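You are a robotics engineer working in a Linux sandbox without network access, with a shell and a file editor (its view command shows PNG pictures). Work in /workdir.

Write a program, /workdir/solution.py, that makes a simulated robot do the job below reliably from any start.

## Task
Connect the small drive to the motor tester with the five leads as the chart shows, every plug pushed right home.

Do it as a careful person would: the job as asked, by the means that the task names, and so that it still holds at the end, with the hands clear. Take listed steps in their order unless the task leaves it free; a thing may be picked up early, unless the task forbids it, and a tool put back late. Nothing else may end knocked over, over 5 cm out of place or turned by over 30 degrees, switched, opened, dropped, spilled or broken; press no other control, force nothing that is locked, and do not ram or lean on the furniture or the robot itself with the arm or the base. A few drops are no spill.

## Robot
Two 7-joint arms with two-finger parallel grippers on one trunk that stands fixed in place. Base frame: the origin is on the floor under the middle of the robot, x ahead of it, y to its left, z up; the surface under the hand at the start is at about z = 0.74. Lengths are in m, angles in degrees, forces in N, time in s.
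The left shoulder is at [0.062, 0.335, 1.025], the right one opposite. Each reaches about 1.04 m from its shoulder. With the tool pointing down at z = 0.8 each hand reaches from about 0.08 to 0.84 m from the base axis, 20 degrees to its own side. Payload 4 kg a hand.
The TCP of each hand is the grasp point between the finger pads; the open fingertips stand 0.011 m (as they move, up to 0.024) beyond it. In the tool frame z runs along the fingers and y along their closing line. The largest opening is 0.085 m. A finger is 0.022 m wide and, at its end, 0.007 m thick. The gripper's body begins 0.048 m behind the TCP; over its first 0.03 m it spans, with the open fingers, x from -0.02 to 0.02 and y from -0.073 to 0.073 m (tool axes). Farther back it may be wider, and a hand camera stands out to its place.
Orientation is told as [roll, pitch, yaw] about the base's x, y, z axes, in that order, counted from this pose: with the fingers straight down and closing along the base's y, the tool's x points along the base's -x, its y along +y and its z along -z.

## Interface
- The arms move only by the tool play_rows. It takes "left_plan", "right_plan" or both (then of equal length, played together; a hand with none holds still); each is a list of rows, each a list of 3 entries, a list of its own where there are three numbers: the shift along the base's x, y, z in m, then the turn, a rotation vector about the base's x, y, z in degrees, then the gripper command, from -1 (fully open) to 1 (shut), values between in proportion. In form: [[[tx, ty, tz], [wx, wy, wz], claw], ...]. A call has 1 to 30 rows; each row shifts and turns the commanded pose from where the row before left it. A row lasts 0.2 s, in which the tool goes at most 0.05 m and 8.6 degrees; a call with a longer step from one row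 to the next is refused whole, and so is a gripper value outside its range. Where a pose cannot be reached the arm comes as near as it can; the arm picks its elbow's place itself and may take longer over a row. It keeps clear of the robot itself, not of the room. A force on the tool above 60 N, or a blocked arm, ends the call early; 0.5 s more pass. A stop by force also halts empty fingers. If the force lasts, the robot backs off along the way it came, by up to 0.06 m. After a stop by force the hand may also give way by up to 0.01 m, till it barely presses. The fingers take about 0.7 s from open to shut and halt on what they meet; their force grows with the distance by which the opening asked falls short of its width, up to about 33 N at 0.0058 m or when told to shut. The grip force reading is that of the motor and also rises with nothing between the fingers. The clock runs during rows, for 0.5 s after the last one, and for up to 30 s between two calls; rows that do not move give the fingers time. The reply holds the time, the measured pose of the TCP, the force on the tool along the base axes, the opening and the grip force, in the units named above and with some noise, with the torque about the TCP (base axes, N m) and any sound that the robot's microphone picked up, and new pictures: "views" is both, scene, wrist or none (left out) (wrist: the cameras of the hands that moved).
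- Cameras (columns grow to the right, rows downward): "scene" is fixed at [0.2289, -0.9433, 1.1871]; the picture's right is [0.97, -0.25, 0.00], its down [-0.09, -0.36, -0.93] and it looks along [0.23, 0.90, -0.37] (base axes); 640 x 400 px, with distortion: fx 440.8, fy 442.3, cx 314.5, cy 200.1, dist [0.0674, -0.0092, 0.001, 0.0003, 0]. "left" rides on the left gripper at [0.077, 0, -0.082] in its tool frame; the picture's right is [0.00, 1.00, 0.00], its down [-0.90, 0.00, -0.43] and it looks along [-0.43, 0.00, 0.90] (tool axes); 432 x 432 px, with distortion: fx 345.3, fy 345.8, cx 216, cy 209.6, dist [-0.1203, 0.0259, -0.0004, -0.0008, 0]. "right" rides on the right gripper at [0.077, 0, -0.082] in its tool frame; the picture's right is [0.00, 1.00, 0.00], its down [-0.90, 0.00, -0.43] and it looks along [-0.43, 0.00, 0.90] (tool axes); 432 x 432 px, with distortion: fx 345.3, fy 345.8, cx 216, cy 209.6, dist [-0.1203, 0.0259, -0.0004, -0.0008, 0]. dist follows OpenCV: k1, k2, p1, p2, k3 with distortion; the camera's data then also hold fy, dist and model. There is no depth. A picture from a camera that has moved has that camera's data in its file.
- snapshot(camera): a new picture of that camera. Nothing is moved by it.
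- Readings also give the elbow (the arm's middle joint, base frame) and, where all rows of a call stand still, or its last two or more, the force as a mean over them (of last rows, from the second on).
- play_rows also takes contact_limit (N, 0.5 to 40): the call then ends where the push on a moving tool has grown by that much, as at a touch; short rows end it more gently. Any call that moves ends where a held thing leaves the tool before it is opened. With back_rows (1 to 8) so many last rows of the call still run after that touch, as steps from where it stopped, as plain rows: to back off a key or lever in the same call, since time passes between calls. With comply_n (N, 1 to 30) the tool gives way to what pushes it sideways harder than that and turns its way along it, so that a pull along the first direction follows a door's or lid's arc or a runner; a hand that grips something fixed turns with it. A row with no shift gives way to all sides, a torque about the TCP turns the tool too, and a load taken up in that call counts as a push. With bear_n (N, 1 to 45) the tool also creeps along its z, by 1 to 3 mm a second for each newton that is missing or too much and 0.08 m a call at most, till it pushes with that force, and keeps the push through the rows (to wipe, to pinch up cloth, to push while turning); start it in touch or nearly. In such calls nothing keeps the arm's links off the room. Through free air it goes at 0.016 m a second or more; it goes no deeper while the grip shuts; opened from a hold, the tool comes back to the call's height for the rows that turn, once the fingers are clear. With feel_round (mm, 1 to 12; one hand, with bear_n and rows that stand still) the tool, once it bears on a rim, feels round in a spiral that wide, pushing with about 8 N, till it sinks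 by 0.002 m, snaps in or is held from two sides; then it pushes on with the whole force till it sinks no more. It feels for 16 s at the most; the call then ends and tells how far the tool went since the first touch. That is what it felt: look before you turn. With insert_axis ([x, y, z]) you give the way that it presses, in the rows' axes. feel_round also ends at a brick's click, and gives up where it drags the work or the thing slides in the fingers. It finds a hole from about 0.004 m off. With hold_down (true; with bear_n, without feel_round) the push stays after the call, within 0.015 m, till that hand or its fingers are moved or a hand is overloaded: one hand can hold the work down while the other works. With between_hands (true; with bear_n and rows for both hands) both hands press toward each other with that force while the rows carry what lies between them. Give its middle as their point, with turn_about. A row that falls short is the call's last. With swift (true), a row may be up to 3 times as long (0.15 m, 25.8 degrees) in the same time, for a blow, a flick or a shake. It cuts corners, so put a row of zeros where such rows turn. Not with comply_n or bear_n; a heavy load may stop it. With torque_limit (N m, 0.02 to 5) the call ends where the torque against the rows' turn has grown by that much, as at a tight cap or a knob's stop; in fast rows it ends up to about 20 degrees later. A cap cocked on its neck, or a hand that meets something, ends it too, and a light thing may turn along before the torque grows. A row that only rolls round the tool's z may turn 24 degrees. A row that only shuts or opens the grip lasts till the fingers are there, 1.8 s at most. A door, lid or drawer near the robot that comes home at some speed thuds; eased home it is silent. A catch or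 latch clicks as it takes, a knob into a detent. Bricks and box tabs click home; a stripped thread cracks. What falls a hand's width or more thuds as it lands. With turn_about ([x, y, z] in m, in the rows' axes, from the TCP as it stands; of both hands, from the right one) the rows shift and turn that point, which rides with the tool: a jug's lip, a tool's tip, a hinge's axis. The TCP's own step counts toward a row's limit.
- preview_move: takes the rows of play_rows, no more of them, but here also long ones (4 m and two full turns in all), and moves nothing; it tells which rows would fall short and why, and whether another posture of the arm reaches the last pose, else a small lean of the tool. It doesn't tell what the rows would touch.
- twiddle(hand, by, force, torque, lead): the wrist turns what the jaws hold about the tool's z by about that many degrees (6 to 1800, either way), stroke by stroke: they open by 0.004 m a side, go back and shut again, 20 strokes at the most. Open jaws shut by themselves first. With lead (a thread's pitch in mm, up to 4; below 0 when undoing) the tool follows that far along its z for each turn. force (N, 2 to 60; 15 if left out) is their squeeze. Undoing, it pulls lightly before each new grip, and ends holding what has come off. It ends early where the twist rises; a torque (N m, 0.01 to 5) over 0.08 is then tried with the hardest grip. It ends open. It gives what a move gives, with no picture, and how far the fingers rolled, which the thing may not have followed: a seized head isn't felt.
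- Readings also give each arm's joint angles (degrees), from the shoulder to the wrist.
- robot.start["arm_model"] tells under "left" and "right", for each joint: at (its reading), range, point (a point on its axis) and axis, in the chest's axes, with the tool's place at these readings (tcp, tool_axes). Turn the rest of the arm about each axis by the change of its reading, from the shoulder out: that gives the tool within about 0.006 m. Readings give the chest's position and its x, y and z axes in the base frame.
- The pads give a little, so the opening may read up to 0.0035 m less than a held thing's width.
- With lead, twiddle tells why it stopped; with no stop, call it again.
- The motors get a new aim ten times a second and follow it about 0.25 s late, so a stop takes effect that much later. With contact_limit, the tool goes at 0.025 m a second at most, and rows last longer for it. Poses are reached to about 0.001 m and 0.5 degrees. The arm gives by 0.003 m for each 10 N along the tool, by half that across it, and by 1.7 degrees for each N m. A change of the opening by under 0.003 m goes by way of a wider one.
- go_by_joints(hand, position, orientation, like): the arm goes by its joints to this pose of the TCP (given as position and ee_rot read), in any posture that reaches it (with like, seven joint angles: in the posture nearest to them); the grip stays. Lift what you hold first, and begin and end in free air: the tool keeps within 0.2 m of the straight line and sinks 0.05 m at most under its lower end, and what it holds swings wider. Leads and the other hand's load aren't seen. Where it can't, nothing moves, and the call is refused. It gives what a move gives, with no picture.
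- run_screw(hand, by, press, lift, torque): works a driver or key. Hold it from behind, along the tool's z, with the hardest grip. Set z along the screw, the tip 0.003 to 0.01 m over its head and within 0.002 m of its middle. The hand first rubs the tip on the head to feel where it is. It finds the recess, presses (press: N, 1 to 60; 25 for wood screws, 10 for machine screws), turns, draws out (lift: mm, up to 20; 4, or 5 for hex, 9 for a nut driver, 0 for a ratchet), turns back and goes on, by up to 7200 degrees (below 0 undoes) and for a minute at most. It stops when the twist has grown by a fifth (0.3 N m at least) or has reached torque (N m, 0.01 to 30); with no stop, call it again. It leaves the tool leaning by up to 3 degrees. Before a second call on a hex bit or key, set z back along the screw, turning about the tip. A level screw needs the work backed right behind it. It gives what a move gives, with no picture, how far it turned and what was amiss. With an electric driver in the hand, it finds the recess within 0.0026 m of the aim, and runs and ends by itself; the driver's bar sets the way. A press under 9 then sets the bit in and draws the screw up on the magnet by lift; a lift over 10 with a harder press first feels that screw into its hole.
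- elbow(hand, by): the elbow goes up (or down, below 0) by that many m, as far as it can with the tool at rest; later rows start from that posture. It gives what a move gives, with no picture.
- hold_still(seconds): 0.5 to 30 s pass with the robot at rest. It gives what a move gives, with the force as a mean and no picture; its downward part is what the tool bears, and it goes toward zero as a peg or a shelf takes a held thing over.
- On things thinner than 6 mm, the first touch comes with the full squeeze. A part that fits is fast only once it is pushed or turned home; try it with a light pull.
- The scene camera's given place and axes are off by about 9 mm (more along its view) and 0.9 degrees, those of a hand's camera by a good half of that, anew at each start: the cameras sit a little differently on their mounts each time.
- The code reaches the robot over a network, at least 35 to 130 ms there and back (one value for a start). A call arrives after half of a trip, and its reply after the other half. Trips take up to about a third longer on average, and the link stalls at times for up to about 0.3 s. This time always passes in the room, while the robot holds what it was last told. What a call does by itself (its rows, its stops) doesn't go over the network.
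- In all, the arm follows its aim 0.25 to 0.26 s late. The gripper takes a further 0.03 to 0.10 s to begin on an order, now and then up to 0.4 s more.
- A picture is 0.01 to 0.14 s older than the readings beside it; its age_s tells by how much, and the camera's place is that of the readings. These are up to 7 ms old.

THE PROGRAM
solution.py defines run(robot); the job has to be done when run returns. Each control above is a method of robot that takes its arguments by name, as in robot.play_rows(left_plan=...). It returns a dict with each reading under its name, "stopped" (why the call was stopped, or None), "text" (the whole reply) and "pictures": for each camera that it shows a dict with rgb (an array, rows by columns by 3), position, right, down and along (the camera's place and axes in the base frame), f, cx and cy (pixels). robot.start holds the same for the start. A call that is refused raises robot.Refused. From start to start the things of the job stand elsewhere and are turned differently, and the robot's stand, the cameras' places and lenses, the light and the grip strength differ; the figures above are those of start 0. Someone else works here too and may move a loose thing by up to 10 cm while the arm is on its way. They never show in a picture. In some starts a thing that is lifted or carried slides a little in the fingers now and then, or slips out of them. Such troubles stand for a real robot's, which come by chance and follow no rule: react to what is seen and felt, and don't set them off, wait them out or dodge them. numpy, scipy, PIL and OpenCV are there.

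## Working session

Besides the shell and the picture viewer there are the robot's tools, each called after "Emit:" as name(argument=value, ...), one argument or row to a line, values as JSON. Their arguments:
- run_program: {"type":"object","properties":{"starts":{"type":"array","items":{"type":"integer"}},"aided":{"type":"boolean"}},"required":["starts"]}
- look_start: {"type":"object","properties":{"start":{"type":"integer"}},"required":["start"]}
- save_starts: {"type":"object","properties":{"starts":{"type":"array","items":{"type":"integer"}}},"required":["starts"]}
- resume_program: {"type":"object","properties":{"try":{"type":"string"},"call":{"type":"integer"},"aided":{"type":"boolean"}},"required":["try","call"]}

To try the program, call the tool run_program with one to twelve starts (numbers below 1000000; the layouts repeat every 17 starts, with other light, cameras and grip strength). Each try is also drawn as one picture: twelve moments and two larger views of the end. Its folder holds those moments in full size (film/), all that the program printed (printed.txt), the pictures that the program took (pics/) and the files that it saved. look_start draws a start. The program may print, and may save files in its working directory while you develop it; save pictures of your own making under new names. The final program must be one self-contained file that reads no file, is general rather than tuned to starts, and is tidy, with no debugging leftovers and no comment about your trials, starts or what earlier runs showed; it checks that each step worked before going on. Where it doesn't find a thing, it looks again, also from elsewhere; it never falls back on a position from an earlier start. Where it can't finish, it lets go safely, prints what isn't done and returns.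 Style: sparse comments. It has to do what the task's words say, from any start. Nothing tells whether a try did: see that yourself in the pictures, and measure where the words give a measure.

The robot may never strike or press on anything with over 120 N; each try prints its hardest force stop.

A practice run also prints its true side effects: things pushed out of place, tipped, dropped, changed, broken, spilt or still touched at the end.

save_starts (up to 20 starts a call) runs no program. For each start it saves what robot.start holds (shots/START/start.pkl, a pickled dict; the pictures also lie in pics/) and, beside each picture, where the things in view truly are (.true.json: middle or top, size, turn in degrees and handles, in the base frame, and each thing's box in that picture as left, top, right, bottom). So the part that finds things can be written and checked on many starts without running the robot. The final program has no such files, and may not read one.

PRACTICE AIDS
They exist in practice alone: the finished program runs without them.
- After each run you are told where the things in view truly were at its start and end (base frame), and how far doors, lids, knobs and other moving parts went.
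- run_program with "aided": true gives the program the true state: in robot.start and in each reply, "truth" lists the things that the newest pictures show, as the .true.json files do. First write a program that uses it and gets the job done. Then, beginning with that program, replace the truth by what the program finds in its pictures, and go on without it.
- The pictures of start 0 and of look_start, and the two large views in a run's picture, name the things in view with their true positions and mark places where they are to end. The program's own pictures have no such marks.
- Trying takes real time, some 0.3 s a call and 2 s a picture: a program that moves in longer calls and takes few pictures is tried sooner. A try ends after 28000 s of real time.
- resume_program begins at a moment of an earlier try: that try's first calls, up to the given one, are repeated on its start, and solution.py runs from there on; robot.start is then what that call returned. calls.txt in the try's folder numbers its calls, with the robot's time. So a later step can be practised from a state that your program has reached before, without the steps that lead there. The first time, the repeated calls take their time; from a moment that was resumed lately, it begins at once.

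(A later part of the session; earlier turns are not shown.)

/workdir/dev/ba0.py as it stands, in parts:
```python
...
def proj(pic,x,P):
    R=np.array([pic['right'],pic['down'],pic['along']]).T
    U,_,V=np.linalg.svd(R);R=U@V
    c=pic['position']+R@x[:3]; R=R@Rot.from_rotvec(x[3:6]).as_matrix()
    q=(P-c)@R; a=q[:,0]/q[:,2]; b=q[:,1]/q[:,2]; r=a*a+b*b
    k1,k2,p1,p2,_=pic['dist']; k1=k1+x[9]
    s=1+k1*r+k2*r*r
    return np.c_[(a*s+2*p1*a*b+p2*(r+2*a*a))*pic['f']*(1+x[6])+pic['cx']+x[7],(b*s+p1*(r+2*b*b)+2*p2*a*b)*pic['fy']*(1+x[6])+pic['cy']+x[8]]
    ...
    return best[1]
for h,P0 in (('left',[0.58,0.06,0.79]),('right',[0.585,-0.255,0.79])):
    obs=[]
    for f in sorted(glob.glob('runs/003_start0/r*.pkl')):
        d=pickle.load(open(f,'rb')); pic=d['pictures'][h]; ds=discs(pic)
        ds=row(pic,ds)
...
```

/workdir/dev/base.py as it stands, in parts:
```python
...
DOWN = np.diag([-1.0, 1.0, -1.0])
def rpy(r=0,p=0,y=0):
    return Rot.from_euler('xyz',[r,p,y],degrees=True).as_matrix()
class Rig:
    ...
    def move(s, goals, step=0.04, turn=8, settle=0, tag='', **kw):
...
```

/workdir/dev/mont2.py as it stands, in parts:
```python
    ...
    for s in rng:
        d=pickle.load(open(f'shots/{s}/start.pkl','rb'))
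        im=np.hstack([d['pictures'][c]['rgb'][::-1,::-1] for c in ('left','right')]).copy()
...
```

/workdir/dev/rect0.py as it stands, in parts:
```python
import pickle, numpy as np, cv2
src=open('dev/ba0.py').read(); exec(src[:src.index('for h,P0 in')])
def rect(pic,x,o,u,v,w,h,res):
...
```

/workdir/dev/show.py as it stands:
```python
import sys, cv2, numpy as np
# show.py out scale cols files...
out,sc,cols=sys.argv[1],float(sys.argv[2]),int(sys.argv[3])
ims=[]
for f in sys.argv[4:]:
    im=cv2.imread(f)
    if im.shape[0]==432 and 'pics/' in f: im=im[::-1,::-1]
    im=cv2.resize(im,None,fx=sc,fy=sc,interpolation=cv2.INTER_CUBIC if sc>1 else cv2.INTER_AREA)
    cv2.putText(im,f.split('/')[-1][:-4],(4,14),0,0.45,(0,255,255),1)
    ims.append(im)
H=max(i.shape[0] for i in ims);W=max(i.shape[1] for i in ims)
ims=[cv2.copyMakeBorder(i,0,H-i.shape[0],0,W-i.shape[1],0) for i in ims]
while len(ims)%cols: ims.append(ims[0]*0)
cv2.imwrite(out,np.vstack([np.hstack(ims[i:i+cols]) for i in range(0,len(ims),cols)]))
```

```bash
cd /workdir; grep -v "TEXT \[\"left joints allow a turn about the tool's z of: [^\"]*\"\]" runs/004_start0/printed.txt | cut -c1-150 | sed 's/left goal//' | paste -sd' ' | sed 's/--- /\n/g' | cut -c1-330 | sed -n 3,50p | sed 's/stopped=None//; s/  */ /g'; cd runs/004_start0; ls pics/*png;  python3 ../../dev/show.py /tmp/a.png 1 4 $(ls pics/*left.png | tail -n +2)
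```

```text
2 hover t=4.6 real=2.4 [0.5107 0.291 0.8255] [0.5109, 0.2914, 0.826] [-0.2, 0.1, 85.0] [-0.2, 0.6, 0.6] [0.02, 0.0, 0.0] 0.0354 0.2 [5.2, 35.0, 0.8, 103.0, -0 
3 down t=6.2 real=1.5 [0.5107 0.291 0.7655] [0.5105, 0.2915, 0.7652] [-0.1, 0.1, 84.9] [0.4, 0.7, -0.4] [-0.01, -0.02, 0.04] 0.0354 0.0 [4.8, 41.8, 0.3, 105. 
4 close t=7.8 real=2.2 [0.5107 0.291 0.7655] [0.5105, 0.2915, 0.7653] [-0.1, 0.1, 84.9] [0.4, -0.7, 0.5] [-0.01, -0.03, 0.02] 0.0152 32.8 [4.8, 41.8, 0.3, 105 
5 lift t=9.6 real=4.2 [0.5107 0.291 0.87 ] [0.5107, 0.2911, 0.8695] [-0.2, 0.1, 85.0] [-0.6, 0.7, -0.7] [0.04, 0.02, 0.03] 0.0152 32.5 [5.5, 30.7, 1.1, 100. 
6 carry t=13.7 real=9.5 [0.509 0.095 0.865] [0.5096, 0.0945, 0.8656] [0.1, 0.0, 0.2] [0.5, 0.1, 0.4] [0.03, 0.02, 0.0] 0.0148 33.1 [14.8, 39.2, -21.1, 88.4, 16. 
7 pre t=15.5 real=5.0 [0.519 0.095 0.815] [0.5195, 0.095, 0.8148] [0.1, 0.0, 0.2] [-0.4, 0.2, -0.7] [-0.04, 0.06, 0.0] 0.0148 33.0 [15.2, 44.4, -19.8, 89.3, 1 [{'name': 'yellow plug', 'centre': [0.522, 0.095, 0.797], 'size': [0.015, 0.015, 0.064], 'yaw': -90.0, 'tilt': 90, 'foot_top_z': [0.79, 0.805]}] 
8 push t=16.9 real=1.9 [0.524 0.095 0.815] [0.5244, 0.0948, 0.8146] [0.1, 0.0, 0.2] [-0.4, 0.3, 0.0] [-0.01, -0.01, 0.03] 0.0148 32.7 [15.0, 44.8, -19.9, 88.4, 
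9 push t=18.3 real=1.6 [0.527 0.095 0.815] [0.5273, 0.0946, 0.8142] [0.1, 0.0, 0.2] [-1.1, 0.0, -1.7] [0.04, -0.01, 0.04] 0.0148 33.4 [15.0, 45.2, -19.9, 87.7, 
10 push t=19.8 real=1.3 [0.53 0.095 0.815] [0.53, 0.0951, 0.8142] [0.1, 0.2, 0.2] [-0.4, 0.2, -3.4] [0.02, 0.1, -0.02] 0.0148 32.8 [14.8, 45.5, -20.0, 87.0, 18 
11 push t=21.2 real=2.0 [0.533 0.095 0.815] [0.5313, 0.0951, 0.8142] [0.1, 0.3, 0.1] [-2.6, 0.3, -3.1] [-0.01, 0.11, 0.03] 0.0148 32.7 [14.7, 45.8, -20.1, 86.5, 
12 push t=22.7 real=1.5 [0.536 0.095 0.815] [0.5345, 0.095, 0.8141] [0.1, 0.3, 0.2] [-2.6, 0.5, -2.1] [-0.02, 0.17, -0.04] 0.0148 32.5 [14.6, 46.0, -20.1, 85.9, 
13 push t=24.1 real=1.3 [0.539 0.095 0.815] [0.5372, 0.0949, 0.814] [0.2, 0.3, 0.2] [-3.0, 0.7, -1.0] [0.0, 0.1, -0.02] 0.0148 33.2 [14.5, 46.3, -20.1, 85.3, 18 
14 push t=25.5 real=1.3 [0.542 0.095 0.815] [0.5385, 0.095, 0.8141] [0.3, 0.5, 0.2] [-7.0, 1.8, -1.3] [0.05, 0.15, 0.04] 0.0148 32.8 [14.5, 46.6, -20.1, 84.8, 1 
15 push t=26.9 real=2.0 [0.545 0.095 0.815] [0.5393, 0.0951, 0.8143] [0.3, 0.7, 0.1] [-10.5, 1.4, 0.1] [0.02, 0.17, 0.04] 0.0148 32.8 [14.4, 46.8, -20.2, 84.3, 
16 push t=28.4 real=1.4 [0.548 0.095 0.815] [0.5438, 0.0948, 0.8142] [0.3, 0.6, 0.2] [-8.4, 1.6, -0.4] [0.02, 0.17, 0.05] 0.0148 33.2 [14.4, 47.1, -20.2, 83.5, TEXT ["left joints allow a turn about the tool's z of: [60.0, -360.0]", 'heard: snap'] 
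17 push t=29.8 real=1.2 [0.551 0.095 0.815] [0.5439, 0.0948, 0.8143] [0.4, 0.8, 0.1] [-14.7, 2.6, 1.0] [0.02, 0.14, 0.07] 0.0148 33.1 [14.3, 47.3, -20.2, 83.2, 
18 push t=31.2 real=1.6 [0.554 0.095 0.815] [0.544, 0.0948, 0.8144] [0.5, 1.0, 0.1] [-17.9, 4.5, 3.5] [0.06, 0.1, 0.07] 0.0148 33.2 [14.4, 47.4, -20.3, 82.9, 18 
19 push t=32.6 real=1.9 [0.557 0.095 0.815] [0.544, 0.0947, 0.8145] [0.5, 1.2, 0.0] [-22.3, 4.7, 4.1] [0.06, 0.12, 0.11] 0.0148 32.7 [14.4, 47.6, -20.3, 82.5, 1 
20 push t=34.1 real=1.5 [0.56 0.095 0.815] [0.5441, 0.0948, 0.8143] [0.5, 1.3, 0.0] [-28.3, 4.9, 4.7] [-0.17, -0.51, 0.09] 0.0148 32.6 [14.3, 47.7, -20.4, 82.4 
21 in t=35.5 real=2.3 [0.56 0.095 0.815] [0.5442, 0.0948, 0.8142] [0.4, 1.2, 0.0] [-27.8, 5.0, 5.3] [0.11, 0.25, 0.09] 0.0148 32.9 [14.3, 47.7, -20.4, 82.5, 
22 relax t=36.5 real=1.6 [0.557 0.095 0.815] [0.5442, 0.0948, 0.8142] [0.5, 1.2, 0.0] [-23.5, 3.9, 4.5] [0.07, 0.2, 0.08] 0.0148 32.7 [14.3, 47.6, -20.4, 82.6, 1 
23 open t=38.5 real=2.1 [0.557 0.095 0.815] [0.5442, 0.0948, 0.8143] [0.5, 1.1, 0.0] [-0.3, 0.3, 0.4] [-0.02, -0.01, -0.04] 0.0296 0.0 [14.3, 47.5, -20.5, 82.8, 
24 up t=40.1 real=2.2 [0.557 0.095 0.885] [0.557, 0.0935, 0.8845] [0.0, 0.2, 0.0] [-0.4, -1.0, 0.5] [0.06, -0.01, 0.02] 0.0296 0.0 [13.1, 43.1, -22.5, 76.9, 1 [{'name': 'blue plug', 'centre': [0.313, 0.303, 0.747], 'size': [0.015, 0.015, 0.064], 'yaw': 0.0, 'tilt': 90, 'foot_top_z': [0.74, 0.755]}, {'name': 
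25 hover t=43.8 real=3.2 [0.3681 0.1035 0.8255] [0.3691, 0.1038, 0.8254] [0.2, 0.0, 99.0] [0.5, -0.5, 0.3] [0.01, -0.01, -0.03] 0.035 0.2 [38.4, 29.0, 3.4, 116.2 
26 down t=45.5 real=2.2 [0.3681 0.1035 0.7655] [0.3691, 0.1042, 0.7647] [0.2, 0.0, 98.9] [-0.9, 0.0, 0.8] [-0.02, 0.03, 0.02] 0.035 0.0 [37.4, 37.0, 2.1, 118.5, 
27 close t=47.1 real=2.6 [0.3681 0.1035 0.7655] [0.3691, 0.1042, 0.7649] [0.2, 0.0, 98.9] [-0.6, -0.2, 0.5] [0.01, -0.02, -0.02] 0.0174 32.9 [37.5, 37.0, 2.2, 11 
28 lift t=48.9 real=3.0 [0.3681 0.1035 0.87 ] [0.3698, 0.1035, 0.8702] [0.2, 0.0, 98.9] [-1.0, -0.8, -1.0] [0.02, -0.02, 0.01] 0.0174 33.4 [39.2, 23.8, 4.4, 11 
29 carry t=53.3 real=9.1 [ 0.514 -0.04 0.865] [0.5151, -0.0389, 0.8645] [0.1, -0.3, 0.2] [-0.2, 0.8, 0.2] [0.02, 0.0, -0.01] 0.0174 32.8 [28.9, 48.2, -20.5, 69 
30 pre t=55.1 real=3.2 [ 0.524 -0.04 0.815] [0.5246, -0.0386, 0.8147] [0.1, -0.3, 0.3] [-0.1, -0.1, 0.3] [0.0, 0.03, 0.02] 0.0174 32.9 [28.7, 52.7, -19.8, 70 [{'name': 'white plug', 'centre': [0.525, -0.039, 0.797], 'size': [0.017, 0.015, 0.059], 'yaw': -89.0, 'tilt': 90, 'foot_top_z': [0.79, 0.805]}] 
31 push t=56.6 real=1.4 [ 0.529 -0.04 0.815] [0.5298, -0.0388, 0.8148] [0.1, -0.3, 0.3] [0.3, 1.0, -0.7] [0.05, -0.02, 0.0] 0.0174 32.7 [28.6, 53.2, -19.8, 69 
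32 push t=58.0 real=1.6 [ 0.532 -0.04 0.815] [0.5329, -0.0394, 0.8141] [0.0, 0.0, 0.0] [-1.7, -2.1, 0.0] [-0.01, 0.04, -0.07] 0.0169 33.0 [28.3, 53.7, -20.0, 
33 push t=59.4 real=1.3 [ 0.535 -0.04 0.815] [0.534, -0.0396, 0.8143] [0.1, 0.1, 0.0] [-2.5, -1.6, -0.3] [0.0, 0.07, 0.0] 0.0169 33.5 [28.3, 54.0, -20.1, 68.1 
34 push t=60.8 real=2.0 [ 0.538 -0.04 0.815] [0.5369, -0.0397, 0.8141] [0.1, 0.1, 0.1] [-4.5, -0.5, 1.8] [0.0, 0.06, -0.03] 0.0169 33.2 [28.2, 54.2, -20.1, 67 
35 push t=62.2 real=1.3 [ 0.541 -0.04 0.815] [0.5379, -0.0395, 0.8142] [0.1, 0.2, 0.0] [-6.9, -0.3, 1.3] [-0.03, 0.06, -0.03] 0.0169 32.3 [28.2, 54.4, -20.1, 
36 push t=63.6 real=1.2 [ 0.544 -0.04 0.815] [0.5392, -0.0398, 0.8143] [0.2, 0.5, 0.1] [-10.7, 1.0, 2.3] [0.04, 0.12, 0.06] 0.0169 32.8 [28.2, 54.7, -20.2, 66 
37 push t=65.0 real=1.3 [ 0.547 -0.04 0.815] [0.5424, -0.0399, 0.8142] [0.2, 0.4, 0.0] [-8.3, 0.2, 1.1] [-0.02, 0.11, 0.03] 0.0169 33.2 [28.0, 55.0, -20.2, 65 TEXT ["left joints allow a turn about the tool's z of: [60.0, -350.0]", 'heard: snap'] 
38 push t=66.4 real=2.0 [ 0.55 -0.04 0.815] [0.5437, -0.0399, 0.8143] [0.3, 0.6, -0.1] [-12.1, 0.7, 1.5] [0.05, 0.07, 0.04] 0.0169 32.8 [28.0, 55.3, -20.2, 6 
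39 push t=67.9 real=1.1 [ 0.553 -0.04 0.815] [0.5438, -0.0399, 0.8143] [0.4, 0.8, -0.2] [-15.7, 1.1, 3.7] [0.03, 0.12, -0.01] 0.0169 32.6 [28.0, 55.5, -20.3, 
40 push t=69.3 real=1.4 [ 0.556 -0.04 0.815] [0.5439, -0.04, 0.8144] [0.5, 1.1, -0.2] [-22.6, 4.3, 6.2] [0.1, 0.13, 0.07] 0.0169 32.7 [28.1, 55.8, -20.3, 64.0 
41 push t=70.7 real=1.5 [ 0.559 -0.04 0.815] [0.5441, -0.04, 0.814] [0.5, 1.1, -0.2] [-26.2, 4.3, 7.8] [0.09, 0.15, 0.08] 0.0169 32.1 [28.0, 55.8, -20.3, 64.0 
42 push t=72.1 real=2.2 [ 0.562 -0.04 0.815] [0.5443, -0.0402, 0.8135] [0.4, 0.8, -0.1] [-30.8, 6.4, 6.9] [0.13, 0.31, 0.08] 0.0169 32.8 [28.0, 55.7, -20.3, 6 
43 in t=73.5 real=2.3 [ 0.562 -0.04 0.815] [0.5443, -0.0401, 0.8133] [0.3, 0.7, 0.0] [-29.8, 6.0, 7.2] [0.17, 0.39, 0.06] 0.0169 33.0 [28.0, 55.6, -20.3, 64 
44 relax t=74.6 real=1.3 [ 0.559 -0.04 0.815] [0.5443, -0.0401, 0.8133] [0.3, 0.6, 0.0] [-23.9, 5.1, 2.7] [-0.01, 0.22, 0.05] 0.0169 32.7 [28.0, 55.5, -20.3, 6 
45 open t=76.6 real=1.5 [ 0.559 -0.04 0.815] [0.5444, -0.0399, 0.8135] [0.2, 0.6, 0.0] [0.9, 0.8, 0.6] [0.0, -0.01, 0.0] 0.0298 0.0 [27.9, 55.4, -20.4, 65.0, 
46 up t=78.4 real=2.8 [ 0.559 -0.04 0.885] [0.5602, -0.0387, 0.8851] [0.1, 0.1, 0.0] [-0.2, 0.3, -1.5] [0.03, 0.01, -0.01] 0.0298 0.0 [27.3, 52.3, -21.6, 57 [{'name': 'blue plug', 'centre': [0.313, 0.303, 0.747], 'size': [0.015, 0.015, 0.064], 'yaw': 0.0, 'tilt': 90, 'foot_top_z': [0.74, 0.755]}, {'name': 
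pics/000_left.png
pics/000_right.png
pics/000_scene.png
pics/002_left.png
pics/003_left.png
pics/005_left.png
pics/007_left.png
pics/007_scene.png
pics/008_left.png
pics/025_left.png
pics/029_left.png
pics/029_scene.png
pics/030_left.png
pics/031_left.png
pics/033_left.png
pics/035_left.png
pics/035_scene.png
pics/036_left.png
pics/052_left.png
pics/056_left.png
pics/056_scene.png
```

View /tmp/a.png

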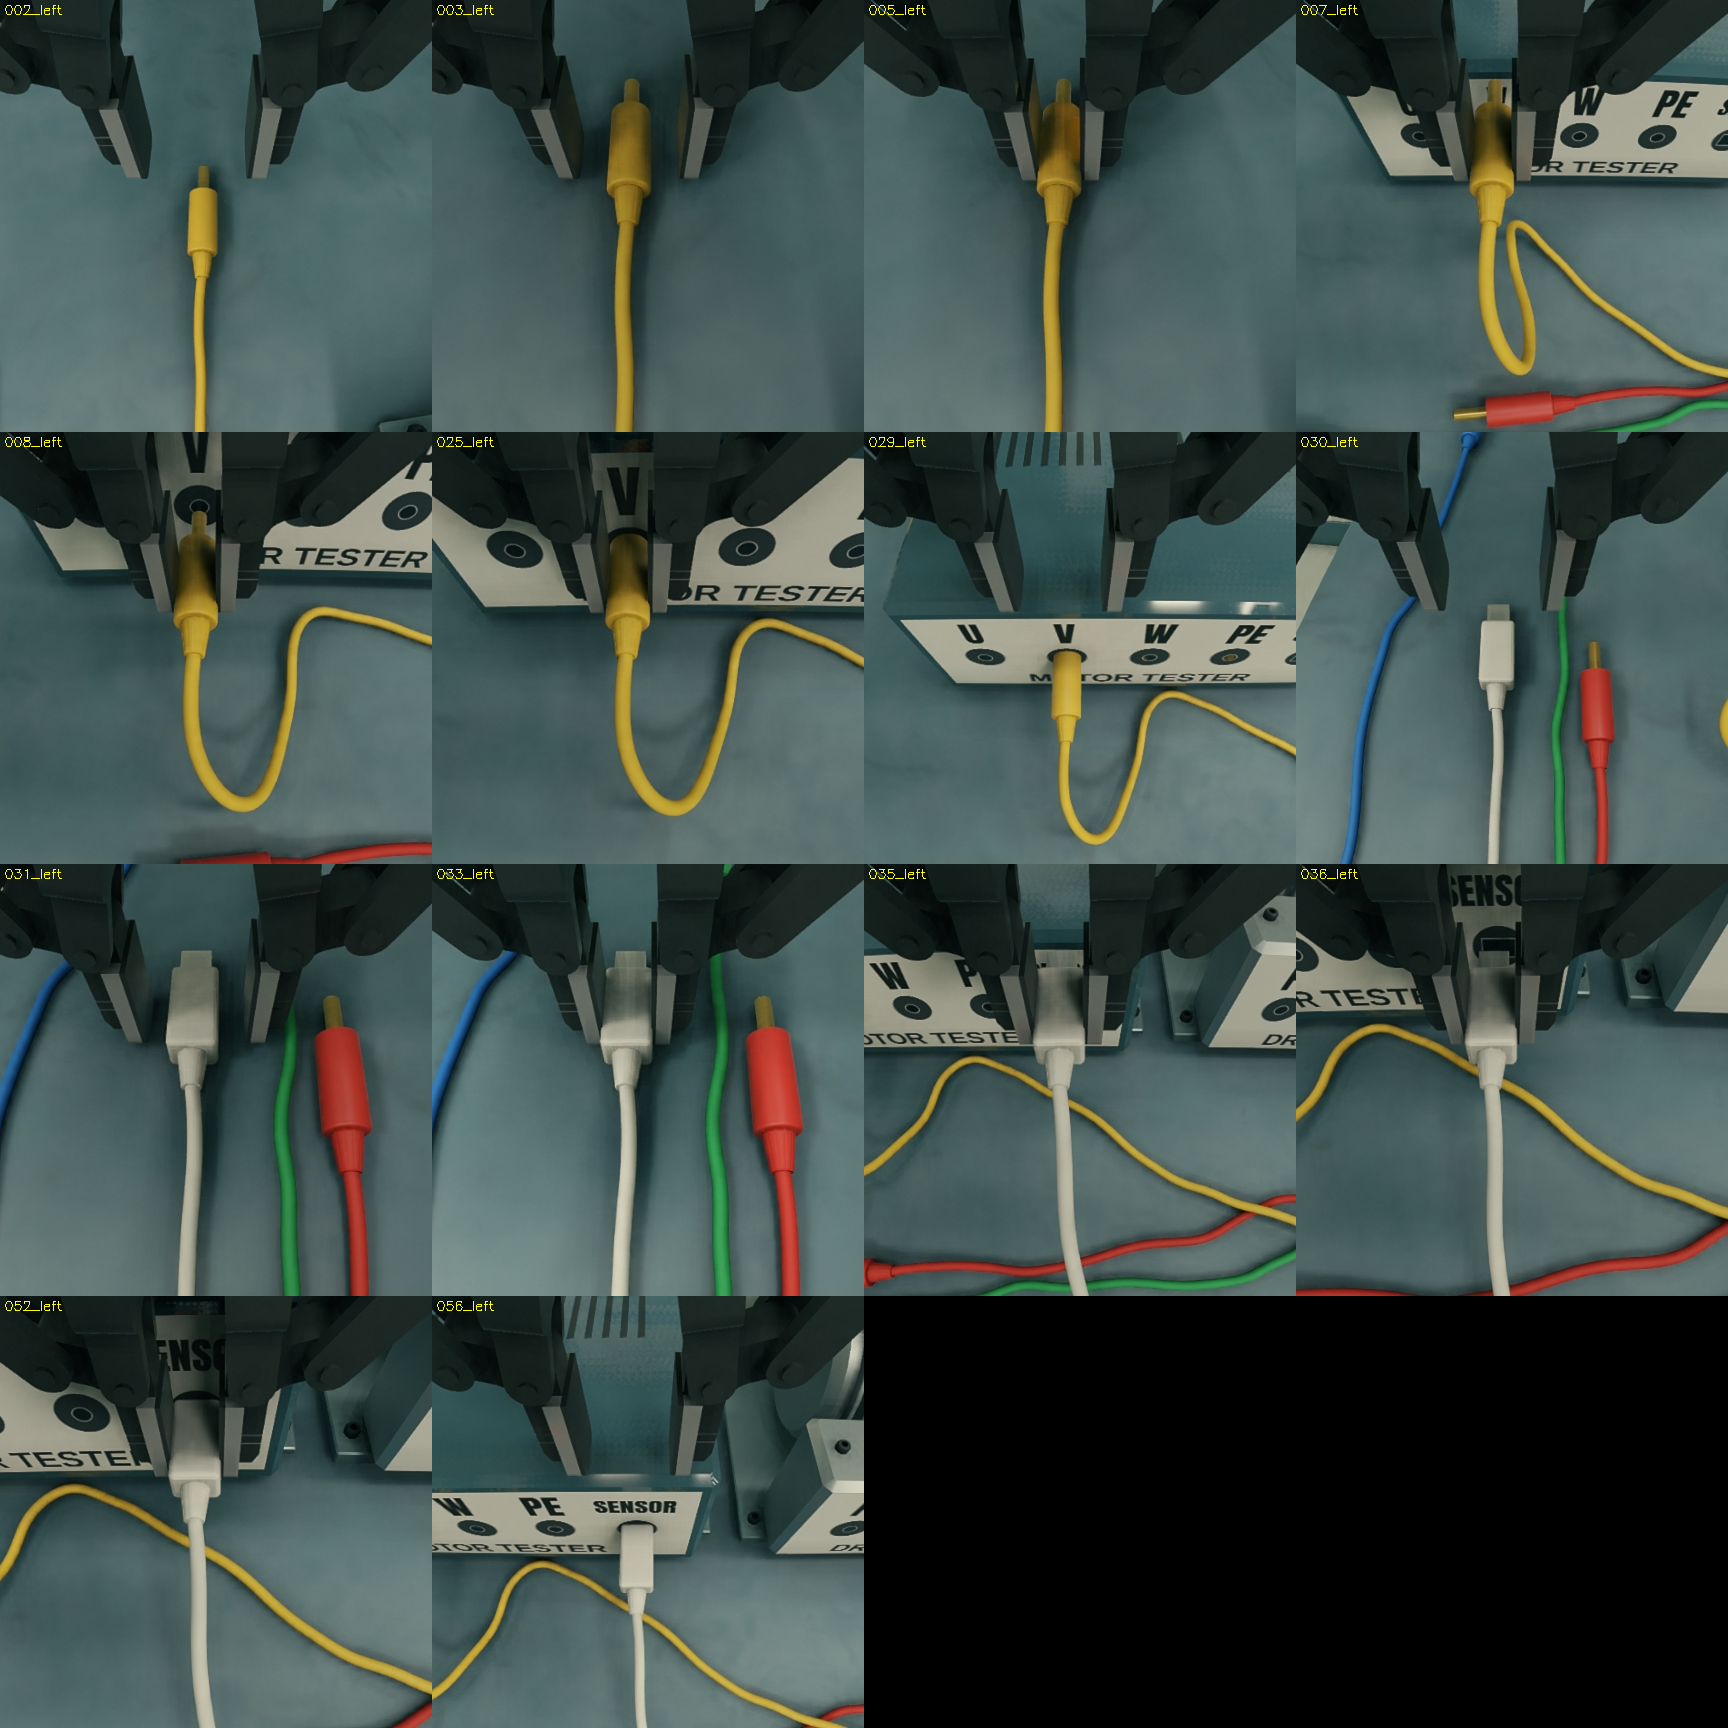

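```bash
cd /workdir; cat > dev/lay.py <<'E'
import pickle, numpy as np, cv2, json
src=open('dev/ba0.py').read(); exec(src[:src.index('for h,P0 in')])
X,Y=np.meshgrid(np.arange(0.75,0.2,-0.001),np.arange(0.52,-0.58,-0.001),indexing='ij')
def samp(pic,img,off):
    uv=proj(pic,np.zeros(10),np.stack([X+off[0],Y+off[1],X*0+off[2]],-1).reshape(-1,3)).reshape(*X.shape,2).astype(np.float32)
    return cv2.remap(img,uv[...,0],uv[...,1],cv2.INTER_LINEAR)
ims=[]
for s in range(17):
    d=pickle.load(open(f'shots/{s}/start.pkl','rb'))
    out=[];tops=[]
    for h in ('left','right'):
        pic=d['pictures'][h]; g=cv2.cvtColor(pic['rgb'],cv2.COLOR_RGB2GRAY).astype(np.float32)
        an=np.arange(8)*np.pi/4
        i=np.array([samp(pic,g,[0,0.0075*np.cos(a),0.797+0.0075*np.sin(a)]) for a in an]); o=np.array([samp(pic,g,[0,0.015*np.cos(a),0.797+0.014*np.sin(a)]) for a in an])
        D=np.clip((o-i).min(0)/(o.mean(0)+10),-0.0,1)
        S=sum(np.roll(D,45*k,1) for k in range(-2,3)); k=np.unravel_index(S.argmax(),S.shape)
        out.append((round(X[k],3),round(Y[k],3),round(float(S[k]),2))); tops.append(samp(pic,pic['rgb'],[0,0,0.745]))
    T={}
    for c in ('scene','left','right'):
        for t in json.load(open(f'shots/{s}/pics/000_{c}.true.json'))['things']:
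            if 'plug' in t['name']: T[(t['name'],tuple(t['centre']))]=t
    px=np.mean([o[0] for o in out]); mid=np.mean([o[1] for o in out])
    print(s,np.array(out).tolist(),[(t['name'][0],round(float(px-t['centre'][0]),3),round(float(t['centre'][1]-mid),2)) for t in T.values() if px-t['centre'][0]<0.075])
    im=np.where((Y>mid)[...,None],*tops).copy(); cv2.putText(im,str(s),(10,40),0,1.3,(255,255,0),2)
    ims.append(cv2.resize(im,None,fx=0.55,fy=0.55,interpolation=cv2.INTER_AREA))
ims.append(ims[0]*0)
cv2.imwrite('/tmp/a.png',np.vstack([np.hstack(ims[i:i+3]) for i in range(0,18,3)])[...,::-1])
E
python3 dev/lay.py
```

```text
0 [[0.558, 0.056, 2.81], [0.555, -0.258, 3.39]] [('r', 0.055, -0.37), ('g', 0.061, -0.24), ('y', 0.045, 0.4)]
1 [[0.569, 0.151, 3.14], [0.557, -0.148, 3.18]] [('r', 0.047, -0.18), ('g', 0.058, 0.28), ('y', 0.046, 0.21), ('y', 0.034, -0.35)]
2 [[0.613, 0.045, 3.42], [0.611, -0.245, 3.31]] [('g', 0.007, 0.37), ('g', 0.047, -0.19), ('y', 0.046, 0.24)]
3 [[0.669, 0.047, 3.42], [0.65, -0.257, 1.9]] [('r', 0.022, 0.17), ('g', 0.016, -0.16), ('y', 0.062, 0.38), ('y', 0.075, -0.18)]
4 [[0.511, 0.199, 2.86], [0.512, -0.098, 1.61]] [('r', 0.047, 0.18), ('g', 0.022, -0.37)]
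5 [[0.616, 0.05, 2.4], [0.607, -0.247, 2.73]] [('r', 0.038, 0.18), ('g', 0.023, -0.26)]
6 [[0.613, 0.203, 2.95], [0.611, -0.101, 3.41]] [('w', 0.027, 0.13), ('r', 0.038, -0.19), ('g', 0.028, 0.3), ('y', 0.058, -0.26)]
7 [[0.655, 0.096, 2.4], [0.658, -0.249, 3.34]] [('r', 0.046, -0.19), ('g', 0.035, 0.2), ('g', 0.032, -0.37), ('y', 0.027, 0.29), ('y', 0.007, -0.27)]
8 [[0.658, 0.149, 2.68], [0.666, -0.145, 3.35]] [('g', 0.033, 0.33), ('g', 0.037, -0.23), ('y', -0.04, 0.4)]
9 [[0.617, -0.002, 3.32], [0.609, -0.295, 3.16]] [('y', 0.026, 0.32), ('y', 0.015, -0.25)]
10 [[0.612, 0.154, 2.76], [0.609, -0.151, 3.25]] [('y', 0.05, 0.38), ('y', 0.04, -0.19)]
11 [[0.604, 0.104, 3.02], [0.618, -0.195, 2.95]] [('g', 0.033, -0.36), ('y', 0.052, 0.34)]
12 [[0.569, 0.098, 3.35], [0.554, -0.206, 3.05]] [('g', 0.015, -0.28), ('y', -0.028, 0.39)]
13 [[0.611, 0.15, 2.94], [0.603, -0.15, 3.12]] [('g', 0.013, 0.2), ('y', 0.047, -0.19)]
14 [[0.555, 0.151, 2.32], [0.565, -0.152, 2.02]] [('g', 0.012, 0.16), ('g', 0.018, -0.4)]
15 [[0.661, 0.045, 2.82], [0.653, -0.255, 3.03]] [('w', 0.061, 0.31), ('y', 0.017, 0.32), ('y', 0.024, -0.24)]
16 [[0.611, 0.144, 3.19], [0.611, -0.155, 3.33]] [('r', 0.019, 0.17), ('y', 0.018, 0.36)]
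```

View /tmp/a.png

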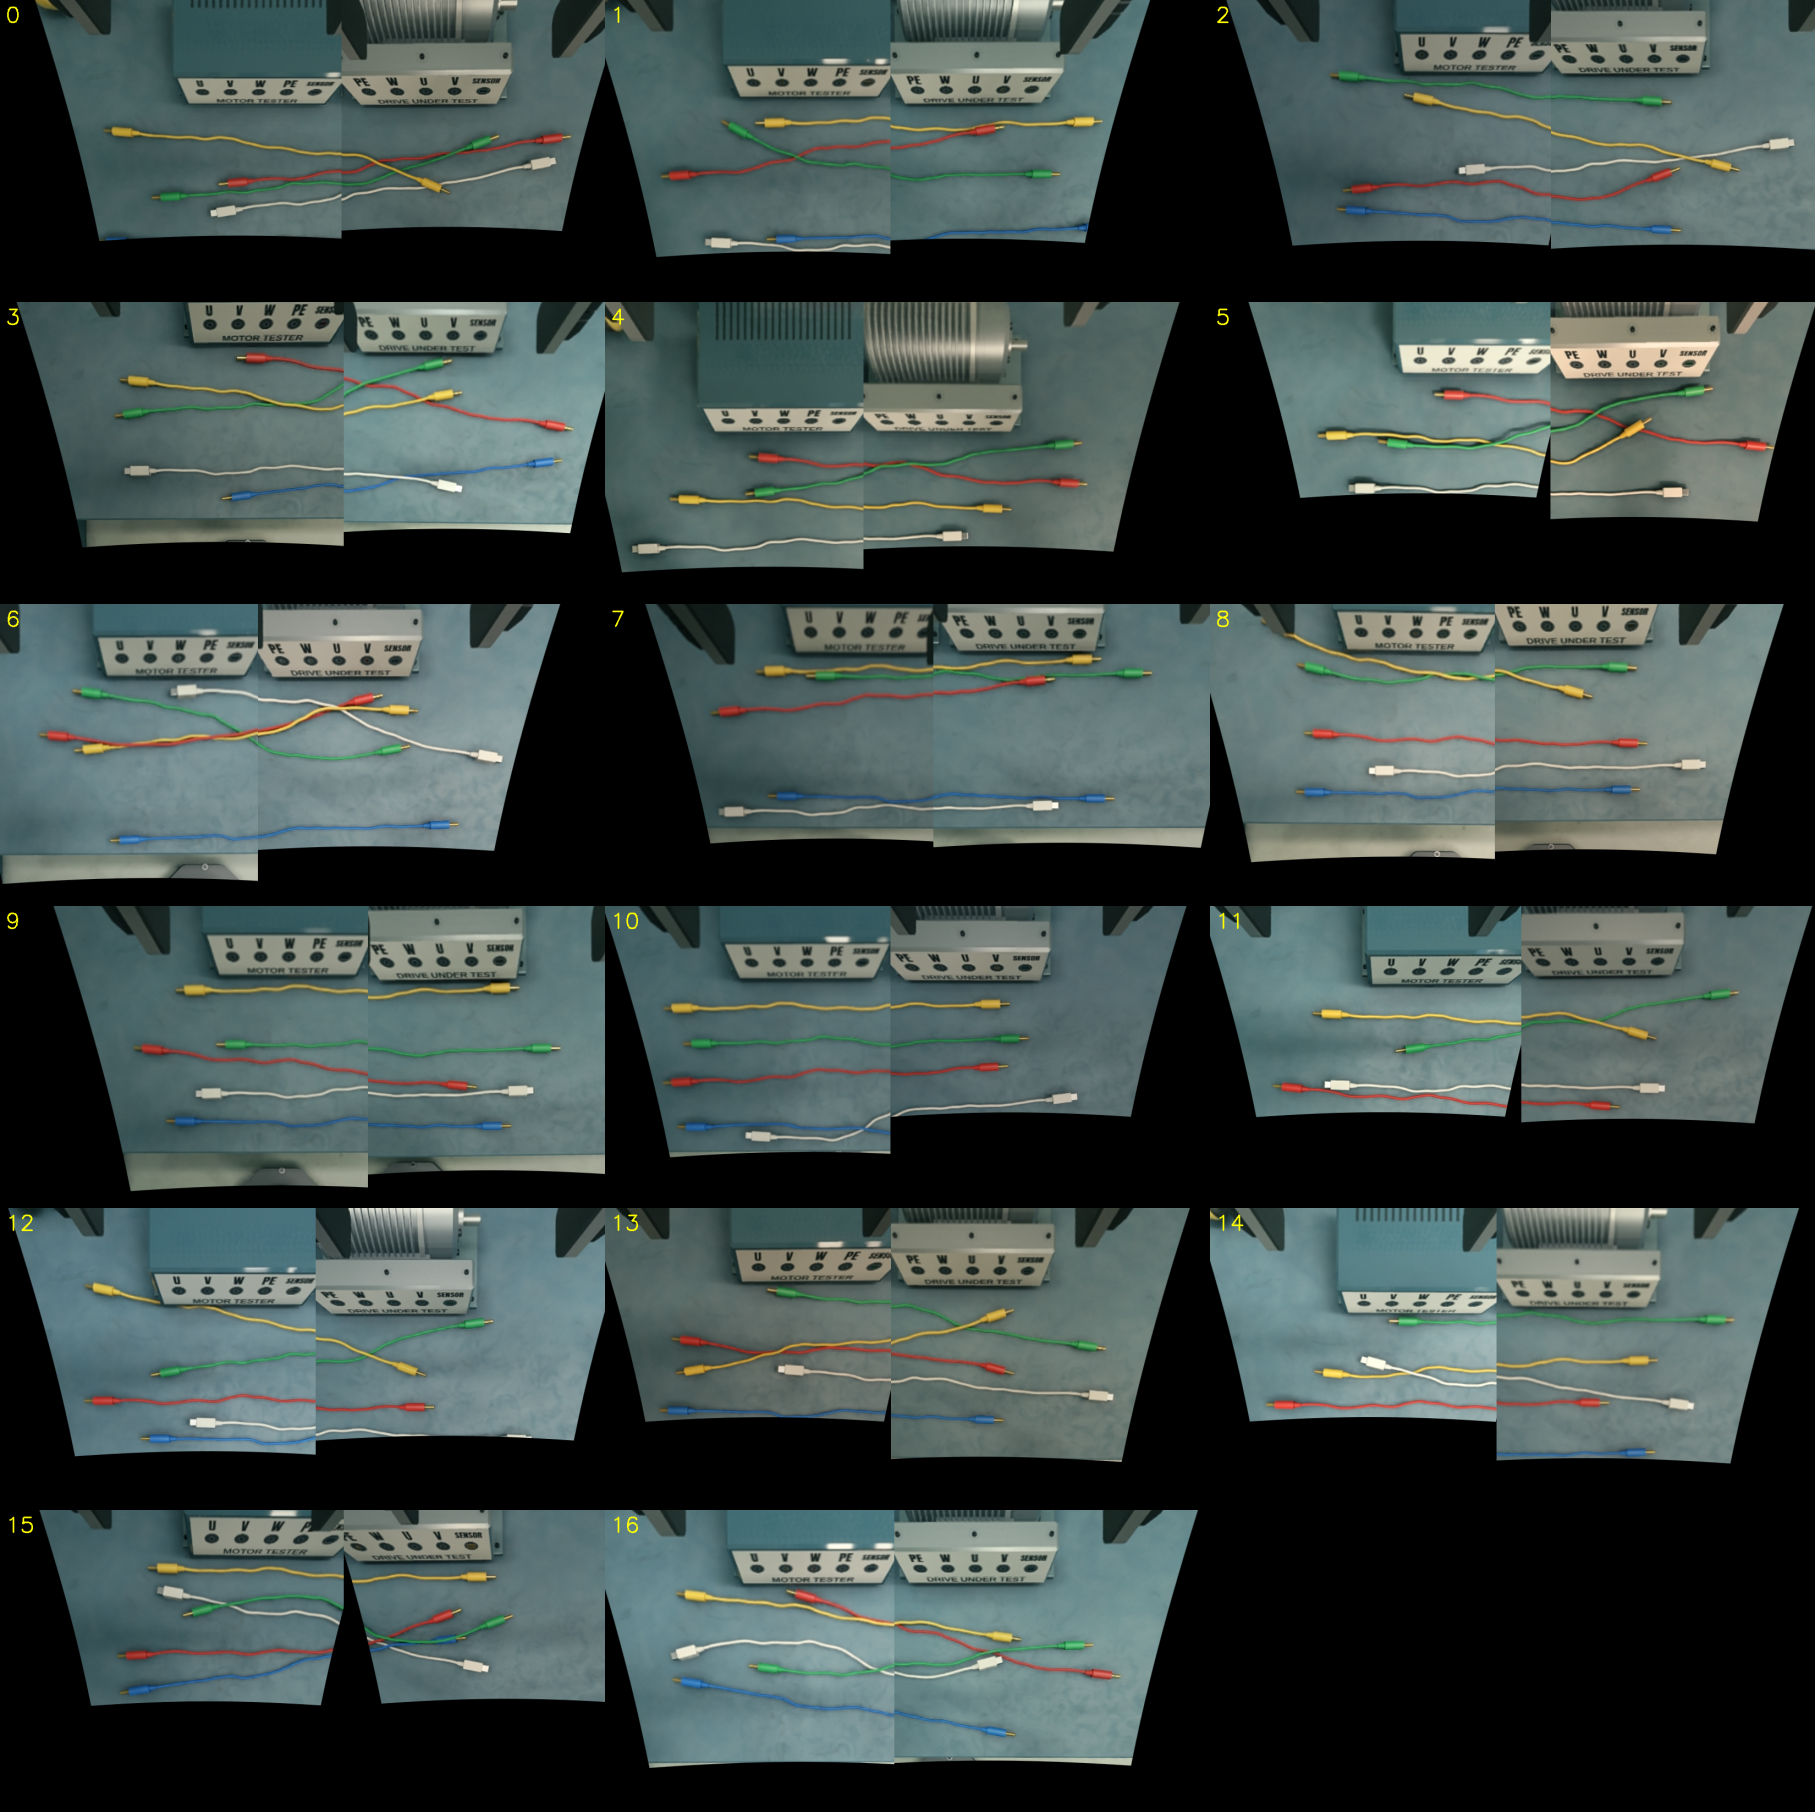

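Emit:
save_starts(
  starts=[17,24,26,41,1007,500002],
)

```text
shots/17: start.pkl, pics/000_scene.true.json, pics/000_right.true.json, pics/000_left.true.json
shots/24: start.pkl, pics/000_scene.true.json, pics/000_right.true.json, pics/000_left.true.json
shots/26: start.pkl, pics/000_scene.true.json, pics/000_right.true.json, pics/000_left.true.json
shots/41: start.pkl, pics/000_scene.true.json, pics/000_right.true.json, pics/000_left.true.json
shots/1007: start.pkl, pics/000_scene.true.json, pics/000_right.true.json, pics/000_left.true.json
shots/500002: start.pkl, pics/000_scene.true.json, pics/000_right.true.json, pics/000_left.true.json
```

```bash
cd /workdir; python3 - <<'E'
import json,pickle
for s in (0,17,7,24,41,9,26,4,1007,500002):
    d=pickle.load(open(f'shots/{s}/start.pkl','rb'))
    t=json.load(open(f'shots/{s}/pics/000_scene.true.json'))['things']
    print(s,s%17,d['left_position'],d['pictures']['scene']['position'],d['pictures']['left']['f'],d['left_joint angles'],d['right_joint angles'])
    print('    ',' | '.join(f"{x['name'][0]} {x['centre'][0]:.3f},{x['centre'][1]:.3f} {x.get('yaw'):.0f}" for x in t if 'lead' not in x['name']))
E
cd runs/004_start0; python3 - <<'E'
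import cv2,numpy as np
ims=[cv2.imread(f'pics/{n}_scene.png')[0:260,200:460] for n in ('007','029','035','056')]
cv2.imwrite('/tmp/a.png',cv2.resize(np.vstack([np.hstack(ims[:2]),np.hstack(ims[2:])]),None,fx=2.5,fy=2.5,interpolation=cv2.INTER_CUBIC))
E
```

```text
0 0 [0.4505, 0.0924, 1.0927] [ 0.2289 -0.9433  1.1871] 345.3 [16.6, 21.6, -22.7, 72.8, 8.2, 87.1, 141.7] [-42.4, 33.0, -77.7, 92.0, 32.5, 81.6, 141.7]
     b 0.313,0.303 0 | b 0.314,-0.261 -180 | w 0.368,0.104 9 | w 0.456,-0.448 -169 | r 0.420,0.087 6 | r 0.501,-0.472 -173 | g 0.394,0.206 4 | g 0.495,-0.346 -159 | y 0.511,0.294 -5 | y 0.416,-0.258 156 | w 0.843,-0.100 -90
17 0 [0.4467, 0.1083, 1.0531] [-0.1196 -0.8084  1.1127] 345.3 [7.7, 22.4, -32.9, 81.1, 12.1, 80.1, 139.3] [121.8, -34.3, 80.6, 86.5, 34.2, 98.1, 142.3]
     b 0.313,0.303 0 | b 0.314,-0.261 -180 | w 0.368,0.104 9 | w 0.456,-0.448 -169 | r 0.420,0.087 6 | r 0.501,-0.472 -173 | g 0.394,0.206 4 | g 0.495,-0.346 -159 | y 0.511,0.294 -5 | y 0.416,-0.258 156
7 7 [0.4476, 0.1047, 1.0501] [ 0.1369 -0.8456  1.2173] 345.3 [13.4, 21.5, -24.5, 81.2, 8.9, 79.2, 141.9] [-47.5, 32.0, -87.6, 82.2, 32.2, 95.3, 143.7]
     b 0.404,0.190 0 | b 0.399,-0.374 180 | w 0.375,0.281 1 | w 0.386,-0.278 -179 | r 0.557,0.294 6 | r 0.611,-0.268 -174 | g 0.622,0.122 0 | g 0.625,-0.442 -180 | y 0.630,0.213 2 | y 0.650,-0.351 -178
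24 7 [0.4333, 0.1535, 1.056] [ 0.2963 -0.797   1.4329] 345.3 [-9.6, 21.2, -49.8, 86.4, 16.3, 79.9, 138.8] [-49.8, 20.7, -88.1, 88.7, 20.7, 90.4, 142.0]
     b 0.404,0.190 0 | b 0.399,-0.374 180 | w 0.375,0.281 1 | w 0.386,-0.278 -179 | r 0.557,0.294 6 | r 0.611,-0.268 -174 | g 0.622,0.122 0 | g 0.625,-0.442 -180 | y 0.630,0.213 2 | y 0.650,-0.351 -178
41 7 [0.4531, 0.0793, 1.0382] [ 0.3276 -0.7624  1.4919] 345.3 [17.3, 24.1, -23.3, 79.4, 9.5, 78.4, 139.3] [-45.8, 25.2, -91.4, 87.2, 25.3, 93.0, 135.7]
     b 0.404,0.190 0 | b 0.399,-0.374 180 | w 0.375,0.281 1 | w 0.386,-0.278 -179 | r 0.557,0.293 6 | r 0.611,-0.268 -174 | g 0.622,0.122 0 | g 0.625,-0.443 -180 | y 0.630,0.212 2 | y 0.650,-0.351 -178
9 9 [0.3758, 0.0166, 1.1229] [ 0.1217 -0.8609  1.2354] 345.3 [43.9, 18.1, -1.0, 70.5, 0.3, 91.4, 135.1] [109.1, -35.4, 73.8, 94.8, 34.0, 95.3, 144.8]
     b 0.353,0.186 0 | b 0.350,-0.378 180 | w 0.402,0.137 1 | w 0.412,-0.422 -179 | r 0.481,0.244 -6 | r 0.424,-0.317 174 | g 0.490,0.097 0 | g 0.489,-0.467 180 | y 0.587,0.169 1 | y 0.598,-0.395 -179
26 9 [0.5404, 0.056, 1.0678] [ 0.0163 -0.8413  1.124 ] 345.3 [20.5, 36.1, -20.2, 53.8, 11.8, 91.8, 143.3] [-49.4, 22.5, -90.4, 88.3, 22.6, 91.6, 139.6]
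     b 0.353,0.186 0 | b 0.350,-0.378 180 | w 0.402,0.137 1 | w 0.412,-0.422 -179 | r 0.481,0.244 -6 | r 0.424,-0.317 174 | g 0.490,0.097 0 | g 0.489,-0.467 180 | y 0.587,0.169 1 | y 0.598,-0.395 -179 | w 0.893,-0.150 -90
4 4 [0.4029, 0.2215, 1.1275] [-0.0047 -0.0066  1.7766] 345.3 [-6.5, 7.8, -28.1, 84.2, 3.7, 89.0, 158.6] [7.1, 17.6, -28.8, 73.1, 8.4, 91.4, 145.4]
     b 0.234,0.287 1 | b 0.245,-0.277 -179 | w 0.300,0.442 2 | w 0.320,-0.117 -178 | r 0.465,0.229 -5 | r 0.419,-0.331 176 | g 0.403,0.235 7 | g 0.490,-0.321 -175 | y 0.389,0.371 -2 | y 0.371,-0.192 178 | w 0.793,0.050 -90
1007 4 [0.4773, 0.2599, 1.0651] [ 0.0194 -0.7817  1.0713] 345.3 [-19.1, 20.3, -41.0, 83.4, 13.3, 81.3, 157.6] [42.1, 15.2, 0.0, 80.0, 0.0, 84.8, 137.9]
     b 0.234,0.287 1 | b 0.245,-0.277 -179 | w 0.300,0.442 2 | w 0.320,-0.117 -178 | r 0.465,0.229 -5 | r 0.419,-0.331 176 | g 0.403,0.235 7 | g 0.490,-0.321 -175 | y 0.389,0.371 -2 | y 0.371,-0.192 178 | w 0.793,0.050 -90
500002 15 [0.4439, 0.1197, 1.0822] [ 0.0264 -0.7083  1.1922] 345.3 [8.6, 19.9, -29.4, 78.2, 9.7, 84.4, 142.5] [-40.3, 32.7, -76.0, 90.9, 32.0, 81.7, 141.7]
     b 0.426,0.266 10 | b 0.519,-0.289 -175 | w 0.596,0.206 -10 | w 0.470,-0.335 168 | r 0.487,0.271 4 | r 0.562,-0.283 -159 | g 0.566,0.158 14 | g 0.551,-0.377 -151 | y 0.640,0.219 -1 | y 0.633,-0.345 179
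```

View /workdir/runs/004_start0/film.png

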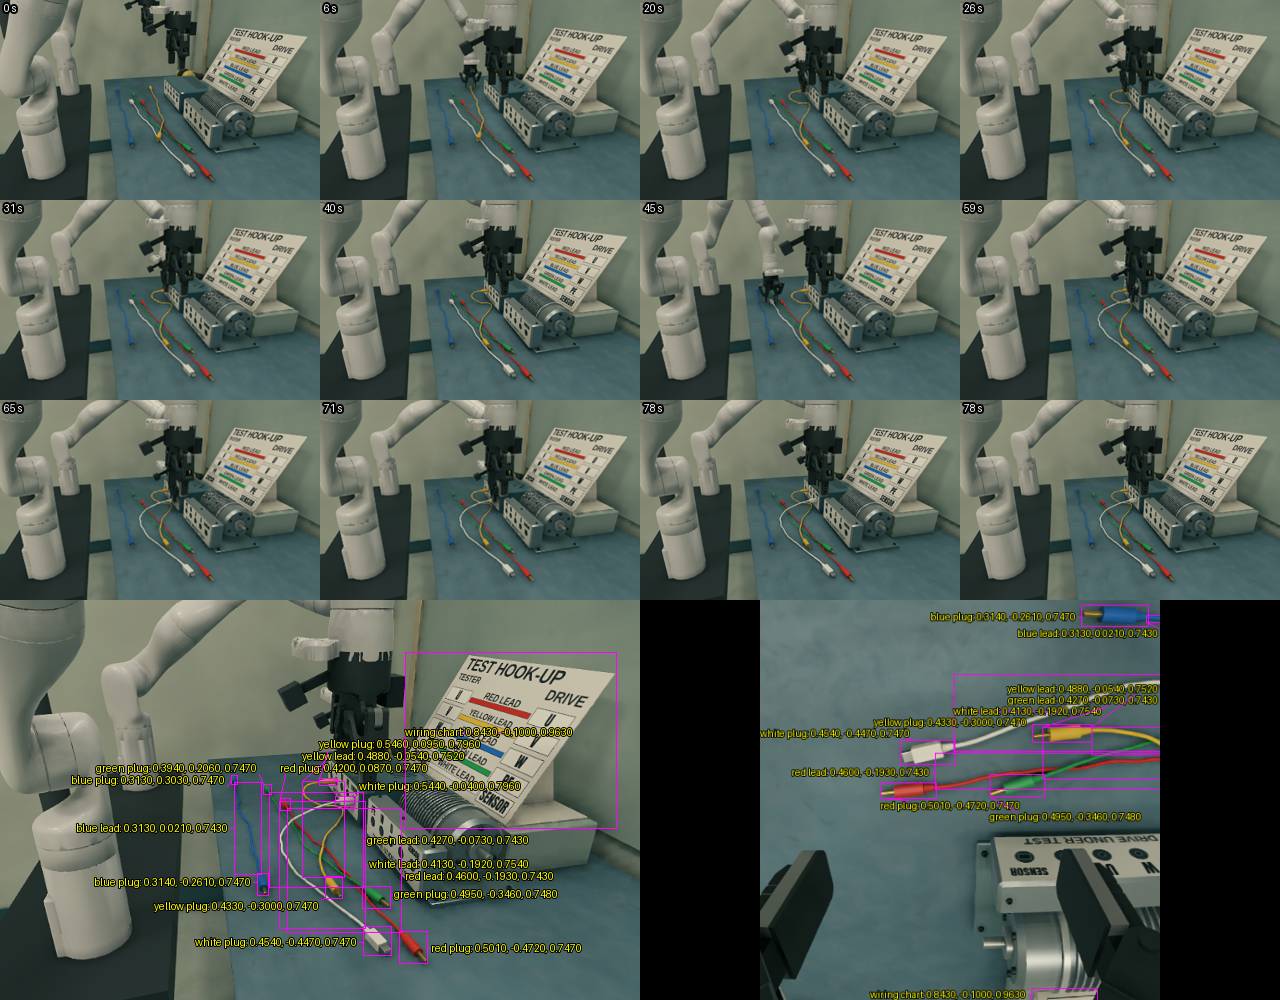

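```bash
cd /workdir; cat > dev/e4.py <<'E'
def cl(w): return 1-2*w/0.085
def run(robot):
    g=Rig(robot)
    for h,p,like in (('right',[0.40,-0.36,1.08],[-45,30,-80,90,30,85,140]),('left',[0.40,0.08,1.08],[10,22,-30,80,12,80,140])):
        try:
            r=robot.go_by_joints(hand=h,position=p,orientation=[0,0,0],like=like); print(r['text'])
            g.p[h]=np.array(p)
        except robot.Refused as e: print('refused',e)
    def tr(n): print('      ',[(t['centre'],t['yaw']) for t in g.r['truth'] if t['name']==n+' plug'])
    def rake(h,n,c,top,pitch,F,ahead):
        R=rpy(0,pitch,0); T=R@DOWN
        p=np.array([c[0],c[1],0.74+top])-T@np.array([-ahead,0,0.0245])
        g.move({h:(p+[-0.01,0,0.05],R,1)},views='wrist',settle=1,tag='hover'); tr(n)
        g.move({h:(p+[0,0,0.008],R,1)},step=0.02,tag='near')
        g.move({h:(p+[0,0,-0.004],R,1)},step=0.002,contact_limit=2.5,views='wrist',tag='touch'); print('expected z',p[2])
        p=g.p[h].copy()
        for k in range(2):
            g.move({h:(g.p[h]+[-0.04,0,0],R,1)},step=0.008,bear_n=F,views='wrist',tag='drag'); tr(n)
        g.p[h]=np.array(g.r[h+'_position'])
        g.move({h:(g.p[h]+[0,0,0.07],R,1)},views='wrist',settle=1,tag='up'); tr(n)
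    rake('right','yellow',[0.598,-0.392],0.015,-8,4,0.004)
    rake('left','yellow',[0.587,0.125],0.005,-8,4,0.0)
    rake('left','green',[0.49,0.05],0.005,0,8,0.0)
    rake('left','white',[0.402,0.137],0.015,-8,4,0.0)
E
cat dev/base.py dev/e4.py > solution.py
cat > dev/log.sh <<'E'
sed -E "s/\"(left|right) joints allow a turn about the tool's z of: [^\"]*\",? ?//g" $1/printed.txt | grep -v 'TEXT \[\]' | sed -E 's/(left|right) goal//' | paste -sd' ' | sed 's/--- /\n/g' | sed 's/stopped=None//; s/  */ /g' | cut -c1-${2:-420}
E
```

```text
(no output)
```

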